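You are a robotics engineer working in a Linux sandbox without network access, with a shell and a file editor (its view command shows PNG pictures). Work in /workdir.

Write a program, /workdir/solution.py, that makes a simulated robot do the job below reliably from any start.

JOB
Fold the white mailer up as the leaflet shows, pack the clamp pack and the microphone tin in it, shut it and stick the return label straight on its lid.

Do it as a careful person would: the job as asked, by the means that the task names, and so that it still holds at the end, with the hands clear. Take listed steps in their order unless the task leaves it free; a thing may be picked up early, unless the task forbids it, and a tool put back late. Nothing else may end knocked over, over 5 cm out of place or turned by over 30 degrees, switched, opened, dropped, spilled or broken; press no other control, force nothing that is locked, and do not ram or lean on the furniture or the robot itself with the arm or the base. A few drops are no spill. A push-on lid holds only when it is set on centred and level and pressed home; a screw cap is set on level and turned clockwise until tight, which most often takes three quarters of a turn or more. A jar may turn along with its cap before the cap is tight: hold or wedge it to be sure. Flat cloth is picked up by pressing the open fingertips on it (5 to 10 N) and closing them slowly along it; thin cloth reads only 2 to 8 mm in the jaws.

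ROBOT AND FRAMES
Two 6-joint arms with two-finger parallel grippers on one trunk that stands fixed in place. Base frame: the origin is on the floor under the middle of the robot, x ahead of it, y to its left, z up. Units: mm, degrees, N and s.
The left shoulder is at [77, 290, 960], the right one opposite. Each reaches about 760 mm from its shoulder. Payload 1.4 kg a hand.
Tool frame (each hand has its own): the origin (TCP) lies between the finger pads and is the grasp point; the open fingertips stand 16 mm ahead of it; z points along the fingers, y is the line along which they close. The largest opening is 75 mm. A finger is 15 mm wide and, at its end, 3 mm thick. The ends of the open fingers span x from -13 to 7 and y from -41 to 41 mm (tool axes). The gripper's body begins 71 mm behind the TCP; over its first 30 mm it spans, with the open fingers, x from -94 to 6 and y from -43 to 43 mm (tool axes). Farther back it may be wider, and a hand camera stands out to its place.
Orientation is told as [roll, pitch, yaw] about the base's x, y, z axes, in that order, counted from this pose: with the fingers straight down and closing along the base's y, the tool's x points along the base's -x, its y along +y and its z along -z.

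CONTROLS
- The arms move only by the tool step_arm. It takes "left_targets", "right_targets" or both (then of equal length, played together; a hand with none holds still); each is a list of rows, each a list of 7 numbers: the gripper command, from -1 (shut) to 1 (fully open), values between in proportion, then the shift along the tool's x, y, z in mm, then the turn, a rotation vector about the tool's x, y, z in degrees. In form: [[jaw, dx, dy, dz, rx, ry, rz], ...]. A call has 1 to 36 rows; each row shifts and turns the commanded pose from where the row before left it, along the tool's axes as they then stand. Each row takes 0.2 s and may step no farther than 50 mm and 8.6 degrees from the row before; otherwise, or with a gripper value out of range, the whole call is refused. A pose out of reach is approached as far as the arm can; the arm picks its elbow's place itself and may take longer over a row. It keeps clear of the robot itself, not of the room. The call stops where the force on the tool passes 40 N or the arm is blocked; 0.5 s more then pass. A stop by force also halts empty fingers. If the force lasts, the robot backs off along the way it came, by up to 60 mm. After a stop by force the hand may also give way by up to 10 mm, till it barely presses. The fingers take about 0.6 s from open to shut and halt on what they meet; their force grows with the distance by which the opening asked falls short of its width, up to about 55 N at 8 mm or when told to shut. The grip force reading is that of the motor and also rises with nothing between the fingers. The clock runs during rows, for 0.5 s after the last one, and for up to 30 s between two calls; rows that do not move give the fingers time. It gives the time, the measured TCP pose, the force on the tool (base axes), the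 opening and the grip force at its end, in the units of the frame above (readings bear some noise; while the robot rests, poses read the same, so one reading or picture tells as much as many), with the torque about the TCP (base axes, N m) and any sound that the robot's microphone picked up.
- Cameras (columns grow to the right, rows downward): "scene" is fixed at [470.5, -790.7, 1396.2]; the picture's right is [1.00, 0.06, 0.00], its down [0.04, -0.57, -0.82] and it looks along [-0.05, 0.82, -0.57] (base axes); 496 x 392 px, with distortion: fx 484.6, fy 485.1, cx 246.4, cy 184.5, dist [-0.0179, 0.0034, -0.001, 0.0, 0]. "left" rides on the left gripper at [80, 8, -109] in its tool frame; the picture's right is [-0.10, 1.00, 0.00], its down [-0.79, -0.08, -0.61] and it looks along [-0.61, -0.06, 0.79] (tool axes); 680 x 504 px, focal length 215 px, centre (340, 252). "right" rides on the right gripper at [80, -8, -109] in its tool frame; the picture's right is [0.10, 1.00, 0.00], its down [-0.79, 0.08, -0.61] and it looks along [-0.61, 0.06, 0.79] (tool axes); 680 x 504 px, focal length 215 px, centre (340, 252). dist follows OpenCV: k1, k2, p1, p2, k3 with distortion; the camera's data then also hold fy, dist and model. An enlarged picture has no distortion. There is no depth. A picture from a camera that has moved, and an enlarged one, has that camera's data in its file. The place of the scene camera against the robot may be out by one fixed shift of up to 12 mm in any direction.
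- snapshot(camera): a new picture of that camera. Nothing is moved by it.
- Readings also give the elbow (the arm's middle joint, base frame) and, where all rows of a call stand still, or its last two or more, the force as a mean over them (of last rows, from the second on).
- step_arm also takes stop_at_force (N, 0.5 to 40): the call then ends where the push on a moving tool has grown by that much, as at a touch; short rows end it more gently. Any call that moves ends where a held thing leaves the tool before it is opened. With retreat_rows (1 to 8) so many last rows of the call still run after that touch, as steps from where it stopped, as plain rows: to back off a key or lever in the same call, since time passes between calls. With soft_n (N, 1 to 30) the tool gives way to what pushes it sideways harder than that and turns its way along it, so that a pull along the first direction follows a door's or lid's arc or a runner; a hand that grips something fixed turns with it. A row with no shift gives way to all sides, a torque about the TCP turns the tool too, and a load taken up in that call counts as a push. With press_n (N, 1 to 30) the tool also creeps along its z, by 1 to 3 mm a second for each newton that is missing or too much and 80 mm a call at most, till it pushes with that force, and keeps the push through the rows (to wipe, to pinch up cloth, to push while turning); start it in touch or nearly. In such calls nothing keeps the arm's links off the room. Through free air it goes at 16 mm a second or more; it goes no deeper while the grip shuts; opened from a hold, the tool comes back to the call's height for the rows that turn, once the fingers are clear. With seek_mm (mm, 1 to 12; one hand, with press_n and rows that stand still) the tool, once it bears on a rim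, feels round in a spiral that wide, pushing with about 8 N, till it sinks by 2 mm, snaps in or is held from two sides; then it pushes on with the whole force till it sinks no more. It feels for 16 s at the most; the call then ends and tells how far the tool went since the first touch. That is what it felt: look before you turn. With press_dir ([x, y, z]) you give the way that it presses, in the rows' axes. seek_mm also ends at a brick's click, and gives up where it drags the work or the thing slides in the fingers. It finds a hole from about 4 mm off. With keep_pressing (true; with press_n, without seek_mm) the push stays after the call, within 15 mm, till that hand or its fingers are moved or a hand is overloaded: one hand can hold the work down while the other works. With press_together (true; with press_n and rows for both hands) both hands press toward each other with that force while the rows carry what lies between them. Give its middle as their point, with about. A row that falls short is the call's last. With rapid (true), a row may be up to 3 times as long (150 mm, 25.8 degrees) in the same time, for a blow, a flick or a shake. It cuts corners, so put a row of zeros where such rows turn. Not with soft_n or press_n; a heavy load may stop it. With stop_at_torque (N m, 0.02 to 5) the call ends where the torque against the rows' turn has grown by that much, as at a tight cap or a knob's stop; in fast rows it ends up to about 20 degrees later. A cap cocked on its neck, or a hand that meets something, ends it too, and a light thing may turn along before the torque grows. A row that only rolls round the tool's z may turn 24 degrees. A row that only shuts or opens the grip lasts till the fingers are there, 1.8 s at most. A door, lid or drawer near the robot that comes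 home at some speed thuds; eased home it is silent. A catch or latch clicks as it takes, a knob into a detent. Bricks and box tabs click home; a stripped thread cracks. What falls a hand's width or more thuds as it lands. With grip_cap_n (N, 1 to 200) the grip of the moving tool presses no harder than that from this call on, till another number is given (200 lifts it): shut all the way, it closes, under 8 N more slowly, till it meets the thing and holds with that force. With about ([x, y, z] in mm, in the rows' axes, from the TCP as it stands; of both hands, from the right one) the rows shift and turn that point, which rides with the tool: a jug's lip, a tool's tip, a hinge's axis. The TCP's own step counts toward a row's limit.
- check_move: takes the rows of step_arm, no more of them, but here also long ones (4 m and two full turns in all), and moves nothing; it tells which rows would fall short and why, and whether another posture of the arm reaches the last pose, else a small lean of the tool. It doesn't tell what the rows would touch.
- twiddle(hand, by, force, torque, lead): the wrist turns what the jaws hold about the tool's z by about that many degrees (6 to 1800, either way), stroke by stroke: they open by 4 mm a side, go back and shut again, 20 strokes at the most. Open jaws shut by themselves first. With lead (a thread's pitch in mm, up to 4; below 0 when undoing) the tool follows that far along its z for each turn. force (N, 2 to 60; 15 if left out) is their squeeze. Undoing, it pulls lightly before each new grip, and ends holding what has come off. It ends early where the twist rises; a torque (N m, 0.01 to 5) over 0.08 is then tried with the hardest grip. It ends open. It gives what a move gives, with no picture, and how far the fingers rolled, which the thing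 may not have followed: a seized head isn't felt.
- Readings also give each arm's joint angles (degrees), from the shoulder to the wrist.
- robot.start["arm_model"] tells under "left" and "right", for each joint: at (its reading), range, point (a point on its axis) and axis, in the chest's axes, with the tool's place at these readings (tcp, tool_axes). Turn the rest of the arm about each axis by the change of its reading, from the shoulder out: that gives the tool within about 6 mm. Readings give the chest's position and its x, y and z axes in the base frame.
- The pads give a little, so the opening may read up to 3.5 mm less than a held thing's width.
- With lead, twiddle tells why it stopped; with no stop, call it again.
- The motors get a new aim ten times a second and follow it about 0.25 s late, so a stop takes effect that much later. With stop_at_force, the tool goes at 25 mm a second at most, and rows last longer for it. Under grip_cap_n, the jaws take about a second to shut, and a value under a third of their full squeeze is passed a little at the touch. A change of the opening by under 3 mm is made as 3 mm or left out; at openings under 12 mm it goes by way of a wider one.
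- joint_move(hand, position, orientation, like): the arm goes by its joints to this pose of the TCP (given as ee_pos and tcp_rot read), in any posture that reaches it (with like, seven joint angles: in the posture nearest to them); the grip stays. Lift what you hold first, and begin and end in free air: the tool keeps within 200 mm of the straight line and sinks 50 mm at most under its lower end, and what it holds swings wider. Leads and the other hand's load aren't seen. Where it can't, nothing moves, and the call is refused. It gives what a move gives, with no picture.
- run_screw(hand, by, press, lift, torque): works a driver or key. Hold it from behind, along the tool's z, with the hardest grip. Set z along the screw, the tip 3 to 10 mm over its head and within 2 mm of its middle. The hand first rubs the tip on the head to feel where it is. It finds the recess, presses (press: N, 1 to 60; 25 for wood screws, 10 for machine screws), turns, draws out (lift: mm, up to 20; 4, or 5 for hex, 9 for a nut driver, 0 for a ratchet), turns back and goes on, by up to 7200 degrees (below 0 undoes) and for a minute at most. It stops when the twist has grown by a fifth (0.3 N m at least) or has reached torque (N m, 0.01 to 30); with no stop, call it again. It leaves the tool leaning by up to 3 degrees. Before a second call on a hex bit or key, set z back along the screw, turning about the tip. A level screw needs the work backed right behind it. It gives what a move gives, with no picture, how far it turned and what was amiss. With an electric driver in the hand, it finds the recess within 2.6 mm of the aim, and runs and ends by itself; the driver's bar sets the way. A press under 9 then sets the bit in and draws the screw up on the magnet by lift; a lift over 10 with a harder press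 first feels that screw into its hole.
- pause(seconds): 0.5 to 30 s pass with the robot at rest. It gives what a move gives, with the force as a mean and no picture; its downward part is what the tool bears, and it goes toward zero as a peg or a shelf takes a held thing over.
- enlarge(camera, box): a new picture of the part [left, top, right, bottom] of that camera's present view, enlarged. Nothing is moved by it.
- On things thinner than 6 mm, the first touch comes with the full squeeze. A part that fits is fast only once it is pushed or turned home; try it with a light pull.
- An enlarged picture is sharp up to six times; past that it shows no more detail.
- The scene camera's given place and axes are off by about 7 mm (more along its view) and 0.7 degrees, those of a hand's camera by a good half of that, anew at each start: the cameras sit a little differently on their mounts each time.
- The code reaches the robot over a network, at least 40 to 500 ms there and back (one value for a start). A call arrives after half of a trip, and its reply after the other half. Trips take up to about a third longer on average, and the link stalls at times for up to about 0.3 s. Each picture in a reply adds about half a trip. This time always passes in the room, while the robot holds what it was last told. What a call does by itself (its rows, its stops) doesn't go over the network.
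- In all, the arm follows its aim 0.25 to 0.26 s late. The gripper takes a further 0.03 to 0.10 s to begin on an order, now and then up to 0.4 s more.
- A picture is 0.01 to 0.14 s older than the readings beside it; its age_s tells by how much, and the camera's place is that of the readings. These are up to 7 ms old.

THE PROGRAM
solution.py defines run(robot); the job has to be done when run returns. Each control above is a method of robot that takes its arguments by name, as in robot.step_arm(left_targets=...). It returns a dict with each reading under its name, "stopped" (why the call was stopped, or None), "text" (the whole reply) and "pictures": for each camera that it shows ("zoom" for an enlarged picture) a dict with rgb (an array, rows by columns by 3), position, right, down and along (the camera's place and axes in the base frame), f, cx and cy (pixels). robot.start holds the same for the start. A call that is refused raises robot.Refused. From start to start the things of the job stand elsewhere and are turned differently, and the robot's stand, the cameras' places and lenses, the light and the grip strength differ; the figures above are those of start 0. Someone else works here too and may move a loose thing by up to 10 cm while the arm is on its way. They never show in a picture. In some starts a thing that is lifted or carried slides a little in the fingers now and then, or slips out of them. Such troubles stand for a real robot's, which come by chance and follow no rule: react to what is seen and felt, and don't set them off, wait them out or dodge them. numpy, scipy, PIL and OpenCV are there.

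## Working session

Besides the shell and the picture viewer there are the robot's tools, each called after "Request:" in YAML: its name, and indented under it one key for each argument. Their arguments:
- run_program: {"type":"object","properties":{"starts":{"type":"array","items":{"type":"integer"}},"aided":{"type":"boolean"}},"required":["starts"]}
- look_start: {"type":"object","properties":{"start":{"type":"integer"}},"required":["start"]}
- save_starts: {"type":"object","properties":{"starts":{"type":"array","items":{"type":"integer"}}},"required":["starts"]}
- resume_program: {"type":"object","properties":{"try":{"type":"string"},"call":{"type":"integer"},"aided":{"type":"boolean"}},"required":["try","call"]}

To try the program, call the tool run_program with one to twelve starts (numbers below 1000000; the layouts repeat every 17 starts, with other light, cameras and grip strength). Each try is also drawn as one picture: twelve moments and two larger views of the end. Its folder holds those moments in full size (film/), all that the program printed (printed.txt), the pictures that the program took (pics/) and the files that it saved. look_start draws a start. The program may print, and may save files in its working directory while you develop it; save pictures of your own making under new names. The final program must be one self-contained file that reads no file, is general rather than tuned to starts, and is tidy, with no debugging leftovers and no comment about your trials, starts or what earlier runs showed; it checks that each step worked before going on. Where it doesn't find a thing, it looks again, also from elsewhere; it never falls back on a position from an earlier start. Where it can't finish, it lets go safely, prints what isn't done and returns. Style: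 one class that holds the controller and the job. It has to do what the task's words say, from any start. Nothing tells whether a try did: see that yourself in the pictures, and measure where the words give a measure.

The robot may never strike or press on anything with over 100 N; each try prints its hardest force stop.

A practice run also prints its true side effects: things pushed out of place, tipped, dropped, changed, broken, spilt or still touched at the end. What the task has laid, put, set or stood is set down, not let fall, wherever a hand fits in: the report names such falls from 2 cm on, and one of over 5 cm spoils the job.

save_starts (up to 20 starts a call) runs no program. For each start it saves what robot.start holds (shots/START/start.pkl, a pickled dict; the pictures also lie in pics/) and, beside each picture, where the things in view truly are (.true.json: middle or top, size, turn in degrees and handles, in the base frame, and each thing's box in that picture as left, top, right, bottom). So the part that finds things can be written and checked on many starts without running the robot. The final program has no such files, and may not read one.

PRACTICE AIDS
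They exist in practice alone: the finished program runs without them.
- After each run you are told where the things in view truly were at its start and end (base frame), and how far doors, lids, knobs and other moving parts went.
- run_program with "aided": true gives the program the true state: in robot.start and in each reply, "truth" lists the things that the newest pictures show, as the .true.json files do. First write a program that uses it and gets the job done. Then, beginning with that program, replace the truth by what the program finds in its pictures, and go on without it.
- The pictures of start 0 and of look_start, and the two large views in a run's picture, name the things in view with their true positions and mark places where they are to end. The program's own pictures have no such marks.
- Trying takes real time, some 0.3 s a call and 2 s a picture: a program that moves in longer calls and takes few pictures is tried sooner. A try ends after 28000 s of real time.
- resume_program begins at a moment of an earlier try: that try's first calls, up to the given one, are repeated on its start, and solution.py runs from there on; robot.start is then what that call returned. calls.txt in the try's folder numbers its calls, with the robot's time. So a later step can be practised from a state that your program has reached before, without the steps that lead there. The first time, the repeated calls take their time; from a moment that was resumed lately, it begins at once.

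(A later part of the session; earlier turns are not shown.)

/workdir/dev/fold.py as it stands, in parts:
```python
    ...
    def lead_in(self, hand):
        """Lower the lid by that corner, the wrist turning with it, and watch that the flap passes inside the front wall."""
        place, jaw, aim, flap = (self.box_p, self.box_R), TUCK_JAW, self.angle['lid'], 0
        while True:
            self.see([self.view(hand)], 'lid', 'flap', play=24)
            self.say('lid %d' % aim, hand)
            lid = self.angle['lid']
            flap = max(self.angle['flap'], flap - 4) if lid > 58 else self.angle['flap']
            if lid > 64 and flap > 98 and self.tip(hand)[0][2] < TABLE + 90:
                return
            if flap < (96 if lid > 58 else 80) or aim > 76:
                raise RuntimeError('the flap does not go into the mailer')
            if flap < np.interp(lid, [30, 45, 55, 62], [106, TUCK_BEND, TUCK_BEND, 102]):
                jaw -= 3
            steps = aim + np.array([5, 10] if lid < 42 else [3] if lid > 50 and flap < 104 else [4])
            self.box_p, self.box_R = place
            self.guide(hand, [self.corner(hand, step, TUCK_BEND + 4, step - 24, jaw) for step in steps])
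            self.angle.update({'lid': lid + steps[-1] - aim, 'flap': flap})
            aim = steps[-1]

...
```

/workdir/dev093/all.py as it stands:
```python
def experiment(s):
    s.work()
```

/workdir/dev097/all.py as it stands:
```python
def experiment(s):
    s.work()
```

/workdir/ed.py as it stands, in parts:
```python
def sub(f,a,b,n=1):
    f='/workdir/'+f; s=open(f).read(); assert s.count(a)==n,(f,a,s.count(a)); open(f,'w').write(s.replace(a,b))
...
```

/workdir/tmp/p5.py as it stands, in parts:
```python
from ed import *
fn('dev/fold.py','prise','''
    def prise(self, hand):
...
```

```bash
cd /workdir; cat dev/fit.py; cat sumr.py; cat dry.py | head -80
```

```text
    # ---------------------------------------------------------------- the mailer as it is folded

    def hangs_on(self, panel, other):
        return panel is not None and (panel == other or self.hangs_on(PANELS[panel][0], other))

    def frame(self, panel, angles):
        """The turn and shift that take a panel of the flat blank to its place at these crease angles."""
        parent, crease, out, _ = PANELS[panel]
        if parent is None:
            return np.eye(3), np.zeros(3)
        R, t = self.frame(parent, angles)
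        M, c = turn(*(angles.get(panel, 0) * np.cross(np.r_[out, 0], UP))), np.r_[crease, CARD / 2]
        return R @ M, t + R @ (c - M @ c)

    def blank_edges(self):
        """Points on the panels' edges: place, outward normal, panel, and the panel whose crease it is (0 for a cut edge)."""
        rows = []
        for k, (name, panel) in enumerate(PANELS.items()):
            for p, n in zip(*self.rim_points(np.array(panel[3]), 5)):
                creases = [j for j, (other, (parent, at, out, _)) in enumerate(PANELS.items())
                           if name in (other, parent) and abs(n @ out) > 0.9 and abs((p - at) @ out) < 2]
                rows.append((np.r_[p, CARD / 2], np.r_[n, 0], k, creases[0] if creases else 0))
        return [np.array(column) for column in zip(*rows)]

    def frames(self, angles):
        """The turns and shifts that take the panels of the flat blank to their places in the room."""
        turns, shifts = zip(*[self.frame(panel, angles) for panel in PANELS])
        return self.box_R @ np.array(turns), np.array(shifts) @ self.box_R.T + self.box_p

    def corners(self, angles):
        """The corners of each panel in the room."""
        return [np.c_[panel[3], np.zeros(len(panel[3]))] @ R.T + t for panel, R, t in zip(PANELS.values(), *self.frames(angles))]

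    def edges(self, picture, angles):
        """The edges of the faces that a picture should show: places, directions across them, weights and panels."""
        flat, normal, panel, crease = self.rim
        turns, shifts = self.frames(angles)
        bend = np.radians([angles[name] for name in PANELS])[crease]
        P, out = np.einsum('nij,nj->ni', turns[panel], flat) + shifts[panel], np.einsum('nij,nj->ni', turns[panel], normal)
        face, ray = turns[panel, :, 2], P - picture['p']
        ray /= np.linalg.norm(ray, axis=1)[:, None]
        shown = ((crease == 0) | (np.abs(bend) > 0.5)) & (ray @ picture['R'][:, 2] > 0.2)
        for k, (M, t, (_, _, _, outline)) in enumerate(zip(turns, shifts, PANELS.values())):
            eye, Q = (picture['p'] - t) @ M - CARD / 2 * UP, (P - 2 * out - t) @ M - CARD / 2 * UP
            pierced = Q[:, :2] + (eye[:2] - Q[:, :2]) * (Q[:, 2:] / (Q[:, 2:] - eye[2]))
            sides = (np.roll(outline, -1, 0) - outline) @ [[0, -1], [1, 0]]
            shown &= ~((Q[:, 2] * np.sign(eye[2]) < -0.3) & (pierced @ sides.T < (sides * outline).sum(1)).all(1))
        toward = -np.sign((face * ray).sum(1))[:, None] * CARD / 2
        P = P + toward * (face - out * np.tan(np.clip(bend, -1.6, 1.6) / 2)[:, None])
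        across = np.cross(np.cross(face, out), ray)
        weight = np.linalg.norm(across, axis=1) + 1e-9
        across *= (np.sign((across * out).sum(1)) / weight)[:, None]
        weight *= np.minimum(np.abs((face * ray).sum(1)) / 0.3, 1)
        return P[shown], across[shown], weight[shown], panel[shown]

    def contrast(self, picture, P, across, reach):
        """How much each edge point looks like an edge of card at each offset across it, and whether it is in sight."""
        offsets = np.arange(-reach - 1.5, reach + 1.51, 0.5)
        strip = self.sample(picture['tones'], self.project(picture, P[:, None] + offsets[:, None] * across[:, None]))
        level, card, dark = np.moveaxis(np.nan_to_num(strip), 2, 0)
        step = np.abs(np.nan_to_num(strip[:, 1:-5, 0] - strip[:, 5:-1, 0]))
        middle = len(offsets) // 2
        sight = np.isfinite(strip[:, middle, 0]) * (1 - dark[:, middle - 4])
        return offsets[3:-3], step / (step + 0.15) * card[:, :-6] * (1 - dark[:, 6:]), sight

    def agreement(self, pictures, angles, ignored=()):
        """The sum of the evidence for the edges that the pictures should show, and the number of those."""
        total = count = 0
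        for picture in pictures:
            P, across, weight, panel = self.edges(picture, angles)
            if len(P):
                _, edge, sight = self.contrast(picture, P, across, 1.5)
                weight = weight * sight * ~np.isin(panel, ignored)
                total, count = total + weight @ (edge.max(1) - 0.35), count + weight.sum()
        return total, count

    def cover(self, pictures, angles, ignored=()):
        """How much more card than wood the pictures show where the panels should be, in the units of the edges' evidence."""
        total, corners = 0, [c for k, c in enumerate(self.corners(angles)) if k not in ignored]
        for picture in pictures:
            _, card, dark = np.moveaxis(picture['tones'][2::4, 2::4], 2, 0)
            shape = np.zeros(card.shape, np.uint8)
            for outline in corners:
                cv2.fillPoly(shape, [np.int32(np.clip(self.project(picture, outline) / 4, -1e4, 1e4))], 1)
            total += (shape * (2 * card + dark - 1)).sum() * (4 * np.linalg.norm(picture['p'] - self.box_p) / picture['f']) ** 2 / 600
        return total

    def refine(self, pictures, reaches, loose, ignored):
        """Fit the mailer's place and creases, and the cameras' poses within their play, to the edges in the pictures."""
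        names = list(PANELS)
        doubt = np.r_[30, 30, 15, [20 if name in loose else 3 for name in names], ([2.5] * 3 + [0.6] * 3) * len(pictures)]
        moved = np.zeros(len(doubt))
        for reach in reaches:
            turns, shifts = self.frames(self.angle)
            rows, misses, weights = [np.zeros((0, len(doubt)))], [[]], [[]]
            for i, picture in enumerate(pictures):
                P, across, weight, panel = self.edges(picture, self.angle)
                if not len(P):
                    continue
                offsets, edge, _ = self.contrast(picture, P, across, reach)
                peak = (edge >= np.roll(edge, 1, 1)) & (edge >= np.roll(edge, -1, 1)) & (np.abs(offsets) < reach)
                edge = edge * peak * np.exp(-0.5 * (offsets / reach) ** 2)
                J = np.zeros((len(P), len(doubt)))
                J[:, :2], J[:, 2] = across[:, :2], np.radians(np.cross(P - self.box_p, across)[:, 2])
                for k, (_, crease, out, _) in enumerate(PANELS.values()):
                    moment = np.cross(P - turns[k] @ np.r_[crease, CARD / 2] - shifts[k], across)
                    J[:, 3 + k] = np.radians(moment @ turns[k] @ np.cross(np.r_[out, 0], UP)) * self.carries[k, panel]
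                J[:, 3 + len(names) + 6 * i:][:, :6] = -np.c_[across, np.radians(np.cross(P - picture['p'], across))]
                rows.append(J)
                misses.append(offsets[edge.argmax(1)])
                weights.append(weight * np.maximum(edge.max(1) - 0.2, 0) * ~np.isin(panel, ignored))
            J, miss, weight, step = np.vstack(rows), np.concatenate(misses), np.concatenate(weights), 0 * moved
            for scale in (reach, reach / 2, reach / 4, reach / 4):
                w = weight / (1 + ((miss - J @ step) / scale) ** 2) / max(1, reach / 2) ** 2
                step = np.linalg.solve(J.T @ (J * w[:, None]) + np.diag(doubt ** -2), J.T @ (w * miss) - moved / doubt ** 2)
            moved += step
            self.box_p, self.box_R = self.box_p + np.r_[step[:2], 0], turn(z=step[2]) @ self.box_R
            self.angle = {name: self.angle[name] + d for name, d in zip(names, step[3:])}
            for picture, d in zip(pictures, step[3 + len(names):].reshape(-1, 6)):
                picture['p'], picture['R'] = picture['p'] + d[:3], turn(*d[3:]) @ picture['R']

    def beyond(self, panels):
        """The numbers of these panels and of all that hang on them."""
        return np.flatnonzero(self.carries[[list(PANELS).index(panel) for panel in panels]].any(0))

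    def likeliest(self, pictures, angles, panels, play):
        """The sets of angles that agree best with the pictures when these panels are turned by up to `play`, with their scores."""
        panel, *rest = panels
        tried = [{**angles, panel: a} for a in range(-60 if 'ear' in panel else -15, 160 if panel == 'flap' else 109, 3)
                 if abs(a - angles[panel]) <= play]
        ignored = self.beyond(rest)
        scores = np.array([self.agreement(pictures, trial, ignored)[0] + self.cover(pictures, trial, ignored) for trial in tried])
        peaks = [k for k in np.argsort(-scores) if scores[k] == scores[max(k - 4, 0):k + 5].max()]
        if not rest:
            return [(scores[k], tried[k]) for k in peaks[:2]]
        found = [self.likeliest(pictures, tried[k], rest, play)[0] for k in peaks[:3 if self.hangs_on(rest[0], panel) else 1]]
        return sorted(found, key=itemgetter(0), reverse=True)

    def fit(self, pictures, doubtful, play, box_p, box_R, coarse=(20, 14, 10, 6, 4, 3)):
        """Fit the mailer's place and the doubtful panels to the pictures, from this pose; returns the agreement and the outcome."""
        known, outcomes = (self.box_p, self.box_R, self.angle), []
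        pictures, self.box_p, self.box_R = [dict(picture) for picture in pictures], box_p, box_R
        self.refine(pictures, coarse, (), self.beyond(doubtful))
        place = self.box_p, self.box_R
        for _, self.angle in self.likeliest(pictures, self.angle, doubtful, play) if doubtful else [(0, self.angle)]:
            views, (self.box_p, self.box_R) = [dict(picture) for picture in pictures], place
            for reaches in ((5, 3, 2, 2), (12, 8, 5, 3, 2, 2))[:1 + bool(doubtful)]:
                self.refine(views, reaches, doubtful, ())
                total, count = self.agreement(views, self.angle)
                angles = {**known[2], **{panel: self.angle[panel] for panel in ('front', 'back', *doubtful)}}
                outcomes.append((total + self.cover(views, self.angle), total / max(count, 30), self.box_p, self.box_R, angles))
        self.box_p, self.box_R, self.angle = known
        return max(outcomes, key=itemgetter(0))[1:]

    def search(self, pictures, doubtful):
        """Poses all round the mailer's last one that put its edges between card and wood, the best first."""
        shifts = np.stack(np.meshgrid(np.arange(-130, 131, 10), np.arange(-130, 131, 10), 0), -1).reshape(-1, 1, 3)
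        views = [(picture, np.float32(self.tones(picture)[2]), *self.edges(picture, self.angle)) for picture in pictures]
        found = []
        for yaw in range(-48, 49, 6):
            score = np.zeros(len(shifts))
            for (picture, wood, P, across, weight, panel), (offset, worth) in product(views, ((-6, -2), (6, 1))):
                if len(P):
                    places = (P + offset * across - self.box_p) @ turn(z=yaw).T + self.box_p + shifts
                    seen = np.nan_to_num(self.sample(wood, self.project(picture, places)), nan=0.5)
                    score += worth * seen @ (weight * ~np.isin(panel, self.beyond(doubtful)))
            found.append((score.max(), self.box_p + shifts[score.argmax(), 0], turn(z=yaw) @ self.box_R))
        return [pose[1:] for pose in sorted(found, key=lambda pose: -pose[0])[:4]]

    def look_at(self, hand, points, margin):
        """A picture that is enlarged to these points and a margin round them, as far as they are in view."""
        view = dict(self.lens[hand])
        view['p'], view['R'] = self.camera(hand)
        size = view['size']
        uv = np.clip(self.project(view, np.vstack([points + margin * way for way in np.r_[np.eye(3), -np.eye(3)]])), 0, size)
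        half = size / 2 * np.clip((np.ptp(uv, axis=0) / size).max(), 0.2, 1)
        middle = np.clip((uv.min(0) + uv.max(0)) / 2, half, size - half)
        return self.look(hand, np.r_[middle - half, middle + half])

    def view(self, hand, margin=20.0):
        """A picture of the mailer, with its brightness and how much each pixel looks like card and like a gripper."""
        picture = self.look_at(hand, np.vstack(self.corners(self.angle)), margin)
        rgb = self.tones(picture)[0]
        cool, bright = np.clip(((rgb[..., 2] + 0.02) / (rgb[..., 0] + 0.02) - 0.55) / 0.2, 0, 1), np.clip((rgb[..., 0] - 0.2) / 0.08, 0, 1)
        picture['tones'] = np.dstack([np.log(rgb[..., 2] + 0.1), cool * bright, cv2.erode(cool * (1 - bright), np.ones((5, 5)))])
        return picture

    def see(self, pictures, *doubtful, play=180):
        """Take the mailer's place and the angles of the doubtful panels from these views, or else from wider ones."""
        start = doubtful, play, self.box_p, self.box_R
        best = self.fit(pictures, *start)
        if len(pictures) == 1 or best[0] < 0.3:
            best = max(best, self.fit(pictures, *start, coarse=()), key=itemgetter(0))
        if best[0] < 0.2:
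            self.log('   poor fit %.2f' % best[0])
            wide = [self.view(h, 150) for h in HANDS if any(picture['camera'] == h for picture in pictures)]
            other = max((self.fit(wide, doubtful, play, *pose) for pose in self.search(wide, doubtful)), key=itemgetter(0))
            best = other if other[0] > best[0] + 0.05 else best
        self.quality = best[0]  # dev
        if best[0] < 0.06:
            raise RuntimeError('the mailer does not look as it should')
        self.box_p, self.box_R, self.angle = best[1:]

    def confirm(self, *hands):
        """Make sure, just before the mailer is touched, that it still lies where it was seen."""
        p, R = self.box_p, self.box_R
        self.see([self.view(h) for h in hands])
        if np.linalg.norm(self.box_p - p) > 10 or abs(turn_of(R.T @ self.box_R)[2]) > 5:
            raise RuntimeError('the mailer has been moved')
import sys,glob,re
# sumr.py RUN : one compact report per start
for d in sorted(glob.glob('/workdir/runs/'+sys.argv[1]+'*'),key=lambda d:int(d.split('start')[-1])):
    try: L=open(d+'/lines.txt').read().split('\n')
    except Exception as e: print(d,'no log'); continue
    k=int(d.split('start')[-1]); out=[]; seq=[]; q=[]
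    for l in L:
        m=re.match(r'\s*(\d+) > ([a-z ]+)@',l)
        if m: seq.append(''.join(w[0] for w in m.group(2).split()).upper() if ' ' in m.group(2).strip() else m.group(2).strip()); continue
        m=re.search(r'(\d+)   see q([\d.]+) moved (\d+) err (-?\d+),(-?\d+),(-?\d+)(.*)',l)
        if m:
            q.append(float(m.group(2))); bad=[x for x in re.findall(r'(\w+)=(-?\d+)/(-?\d+)',m.group(7)) if abs(int(x[1])-int(x[2]))>8]
            if max(abs(int(m.group(4))),abs(int(m.group(5))))>5 or abs(int(m.group(6)))>3 or bad: out.append(l.strip()[:110])
        elif re.search('trouble|STOP|ERR|thud|crack',l): out.append(re.sub(r' [LR]\(.*','',l.strip()).replace('out of reach, approached as far as the arm can','short').replace('; the commanded pose is now the measured one','')[:170])
        elif re.search('on lid|packed|held|dodge',l) and '!' not in l: out.append(l.strip()[:90])
    print(f'== {k} (layout {k%17})',' '.join(seq),'| minq %.2f'%min(q or [0]),'| last call',([re.match(r'\s*(\d+) ',l).group(1) for l in L if re.match(r'\s*(\d+) ',l)] or ['?'])[-1])
    for o in out: print('   ',o)
# dry.py layout[,layout] [lim] [exp.py]: run the job on a perfect fake robot, report clearances per call
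import sys,types,traceback
exec(open('/workdir/dev/plan.py').read())
src=''.join(open('/workdir/dev/'+f).read() for f in ('core.py','see.py','fit.py','things.py','fold.py','job.py','devtools.py'))+'\nMARK=""\n'+open(sys.argv[3] if len(sys.argv)>3 else '/workdir/dev/all.py').read()
G={}; exec(src,G); ROOMS=pickle.load(open('/workdir/tmp/rooms.pkl','rb'))
def short(a): return {v:a[k] for k,v in G['SHORT'].items()}
class Dry(G['MailerJob']):
    lim=float(sys.argv[2]) if len(sys.argv)>2 else 4
    def __init__(d,k):
        d.q={}; d.ncall=0; d.out={}; d.k=k
        super().__init__(Rb); d.state=dict(d.state); d.room,d.T,d.box_p,d.box_R=ROOMS[k]; d.obst=[]
        t=d.T['return label']; M=turn(z=(t['yaw']+180)%180-90); d.lab=(A(*t['centre']),M); d.obst.append(('feeder',d.lab[0]+M@A(41,0,-38),M,A(60,59,37.5)))
        a,b=[A(*d.T[n]['centre']) for n in ('clamp pack','microphone tin')]; M=turn(z=np.degrees(np.arctan2(*(a-b)[1::-1])))
        d.obst+=[('tray',(a+b)/2-A(0,0,8),M,A(100,55,4)),('pack',a,M,A(22,28,8.5)),('tin',b,M,A(23,23,8.5))]
        for h in HANDS: d.goal[h]=d.full(d.park(h)); d.q[h]=ik(h,*d.park(h))[0]
        d.cur={h:(*d.tip(h),0) for h in HANDS}
    def joints(d,h): return d.q[h] if h in d.q else super().joints(h)
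    def tip(d,h): return d.goal[h][:2] if hasattr(d,'goal') else super().tip(h)
    def body(d,P,r): return min((boxd([P[:,0]-165,np.abs(P[:,2]-875)-15,np.abs(P[:,1])-420])-r)[:-16].min(),(boxd([np.hypot(P[:,0]-60,np.abs(P[:,1])-300)-55,np.abs(P[:,2]-950)-70])-r)[:-22].min())
    def hindrance(d,h,poses):
        T=d.track(h,poses,40,8); q=d.joints(h)
        for p,R,j in T or []:
            q=d.solve(h,p,R,q)[0]
            if d.body(*hand_pts(s,h,p+R@TIP,R,j,q)[:2])<8: return 'body'
        return 'out of reach' if T is None else ''
    def move(d,left=None,right=None,jaw=None,step=30.,swing=7.,rest=0,**o):
        st=[f for f in traceback.extract_stack()[1:-1] if f.name not in('go','achieve','settle','attempt')]; where=' '.join(f.name for f in st[-2:])+f':{st[-1].lineno}'
        d.ncall+=1; d.jaw.update(jaw or {}); paths={h:d.off_body(h,p) for h,p in zip(HANDS,(left,right)) if p}; T={h:d.track(h,p,step,swing) for h,p in paths.items()}; w={}
        for h in T:
            if T[h] is None: w[h[0]+'UNREACH']=-[k for k in range(len(paths[h])) if d.track(h,paths[h][:k+1],step,swing) is None][0]; T[h]=[]; d.q[h]=ik(h,*paths[h][-1][:2])[0]
        s.box_p,s.box_R=d.box_p,d.box_R; n=max([len(t) for t in T.values()]+[0])
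        X=card(short(d.angle)); names=np.concatenate([[n]*len(x) for n,x in X.items()]); Xw=np.concatenate(list(X.values()))
        for k in range(n):
            for h in T:
                if T[h]:
                    p,R,j=T[h][min(k,len(T[h])-1)]; d.q[h]=d.solve(h,p,R,d.joints(h))[0]; d.cur[h]=(p+R@TIP,R,j)
            for h in T if (n-1-k)%2==0 else []:
                o_=G['OTHER'][h]; P,r,dep=hand_pts(s,h,*d.cur[h],d.joints(h)); f,b,_=hand_sdf(s,o_,*d.goal[o_][:2],d.jaw[o_],d.joints(o_),P) if o_ not in T else hand_sdf(s,o_,*d.cur[o_],d.joints(o_),P)
                c=[('arm',(np.minimum(f,b)-r).min()-(0 if 'label' in where or 'lid' in where else 18)),('board',d.body(P,r)-4),('joint',d.margin(h,d.joints(h))+1)]
                c+=[(nm,(boxd((np.abs((P-c0)@M)-hs).T)-r).min()) for nm,c0,M,hs in d.obst if not any(x in where for x in ('pick','take_label','put_in','set_down'))]
                if st[-1].name in ('aside','back_up','guide','lift','over_flap','stick_label','take_label','show_label','pick','find') or 'back=' in (st[-1].line or ''):
                    f,b,_=hand_sdf(s,h,*d.cur[h],d.joints(h),Xw); c.append((':'+names[np.minimum(f+4,b).argmin()],np.minimum(f+4,b).min()))
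                for nm,v in c: w[h[0]+nm]=min(w.get(h[0]+nm,999),v)
        for h in paths:
            d.goal[h]=d.full(paths[h][-1]); d.jaw[h]=d.cur[h][2]; d.cur[h]=(*d.goal[h][:2],d.jaw[h])
        for h in HANDS: d.state[h+'_grip_width']=getattr(d,'w',60)
        for k,v in w.items():
            if v<d.lim: OUT.setdefault((where,k),{}).setdefault(d.k,[]).append(v)
    def say(d,*a):
        if 'trouble' in a[0] or 'STOP' in a[0]: print(d.k,a[0])
        if a[0]=='squeezed': d.clicks+=1
    def log(d,*a):
        if 'dodge' in a[0] or 'target' in a[0] or 'diagonal' in a[0]: print(d.k,traceback.extract_stack()[-6].name,*a)
    def see(d,*a,**k):
        if 'flap' in a: d.angle['flap']=max(d.angle['flap'],45)
    def view(d,*a): return {}
    def look(d,*a): return {}
    look_at=look
    def calibrate(d):
        for h in HANDS: d.go(h,d.park(h))
    locate_blank=calibrate
    def steer(d,target,heading,press): super().steer(target,heading,press); d.box_p,d.box_R=target,turn(z=heading)
    def match(d,pic,n,origin,*a):
        if len(a)>3: return 1,origin,0
        t=d.T[n]; return 1,A(*t['centre'][:2],origin[2]),(t['yaw'] if n!='return label' else (t['yaw']+180)%180-90)
    def refind(d,h,n,p,yaw):
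        d.w=48 if 'tin' in n else 40 if abs((d.goal[h][1][:,1]@turn(z=yaw)[:,0]))<0.5 else 56; print(d.k,'grip 56') if d.w==56 and 'pack' in n else 0; return p,0
    def is_packed(d,*a): return True
    def find_thing(d,h,n): return d.find(h,n,760.5)[:2]
    def find_label(d,h): return d.find(h,'return label',815.5)[:2]
    def label_on_lid(d): d.inspect('lid'); return 0
OUT={}
for k in (range(17) if sys.argv[1]=='all' else eval('['+sys.argv[1]+']')):
    d=Dry(k)
    try: G['experiment'](d)
    except Exception as e: print(k,'ERR',e,[f'{f.name}:{f.lineno}' for f in traceback.extract_tb(e.__traceback__)][-4:])
for (where,k),v in OUT.items(): print(where,k,' '.join(f'{n}:{min(x):.0f}' for n,x in v.items()) if len(v)<7 else f'x{len(v)} {min(map(min,v.values())):.0f}..{max(map(min,v.values())):.0f}')
```

```bash
cd /workdir; cat > tmp/p13.py <<'EOF'
from ed import *
sub('dev/fold.py',"flap = max(self.angle['flap'], flap - 4) if lid > 58 else self.angle['flap']","flap = max(self.angle['flap'], flap - (4 if lid > 58 else 18))")
EOF
PYTHONPATH=. python3 tmp/p13.py; timeout 500 python3 dry.py 10,16 0 2>&1 | tail -20; python3 mk.py dev/all.py; python3 -c "import pyflakes; print(pyflakes.__version__)"; cat ed.py
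```

```text
10 attempt    dodge left 6
16 <module> target (array([327.,   1., 740.]), 22) from [272.   2. 740.] 23.0
16 fold_up    diagonal 1 -1 1
16 <module> target (array([327.,   1., 740.]), 22) from [327.   1. 740.] 21.999999999999996
16 front_ear    dodge right 6
16 front_ear    dodge left 6
raise_front sweep:897 rarm 10:-1 16:-4
fold_up raise_front:1015 rarm 10:-9 16:-11
fold_up raise_front:1021 rarm 10:-8 16:-8
raise_front lift:918 larm 10:-7 16:-8
raise_front lift:918 l:Lo 10:-3 16:-3
raise_front lift:918 l:base 10:-0
back_ear crease_ear:1114 rfeeder 10:-2
crease_flap crease:1260 rarm 10:-2 16:-2
crease_flap crease:1262 rarm 10:-2 16:-2
shut back_up:1290 l:Lo 10:-5 16:-5
fold_flap guide:318 r:flap 10:-6 16:-6
lead_in guide:318 r:lid 10:-0 16:-0
press_lid lift:918 l:lid 10:-1 16:-1
label stick_label:1486 l:B 10:-1 16:-1
def sub(f,a,b,n=1):
    f='/workdir/'+f; s=open(f).read(); assert s.count(a)==n,(f,a,s.count(a)); open(f,'w').write(s.replace(a,b))
def fn(f,name,new):
    """replace a method"""
    import re
    f='/workdir/'+f; s=open(f).read(); a=s.index('    def %s('%name)
    m=re.search(r'\n\n(    def |    @|    # ---)',s[a:]); b=a+m.start()+1 if m else len(s)
    open(f,'w').write(s[:a]+new.lstrip('\n')+s[b:])Traceback (most recent call last):
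  File "<string>", line 1, in <module>
    import pyflakes; print(pyflakes.__version__)
    ^^^^^^^^^^^^^^^
ModuleNotFoundError: No module named 'pyflakes'
```

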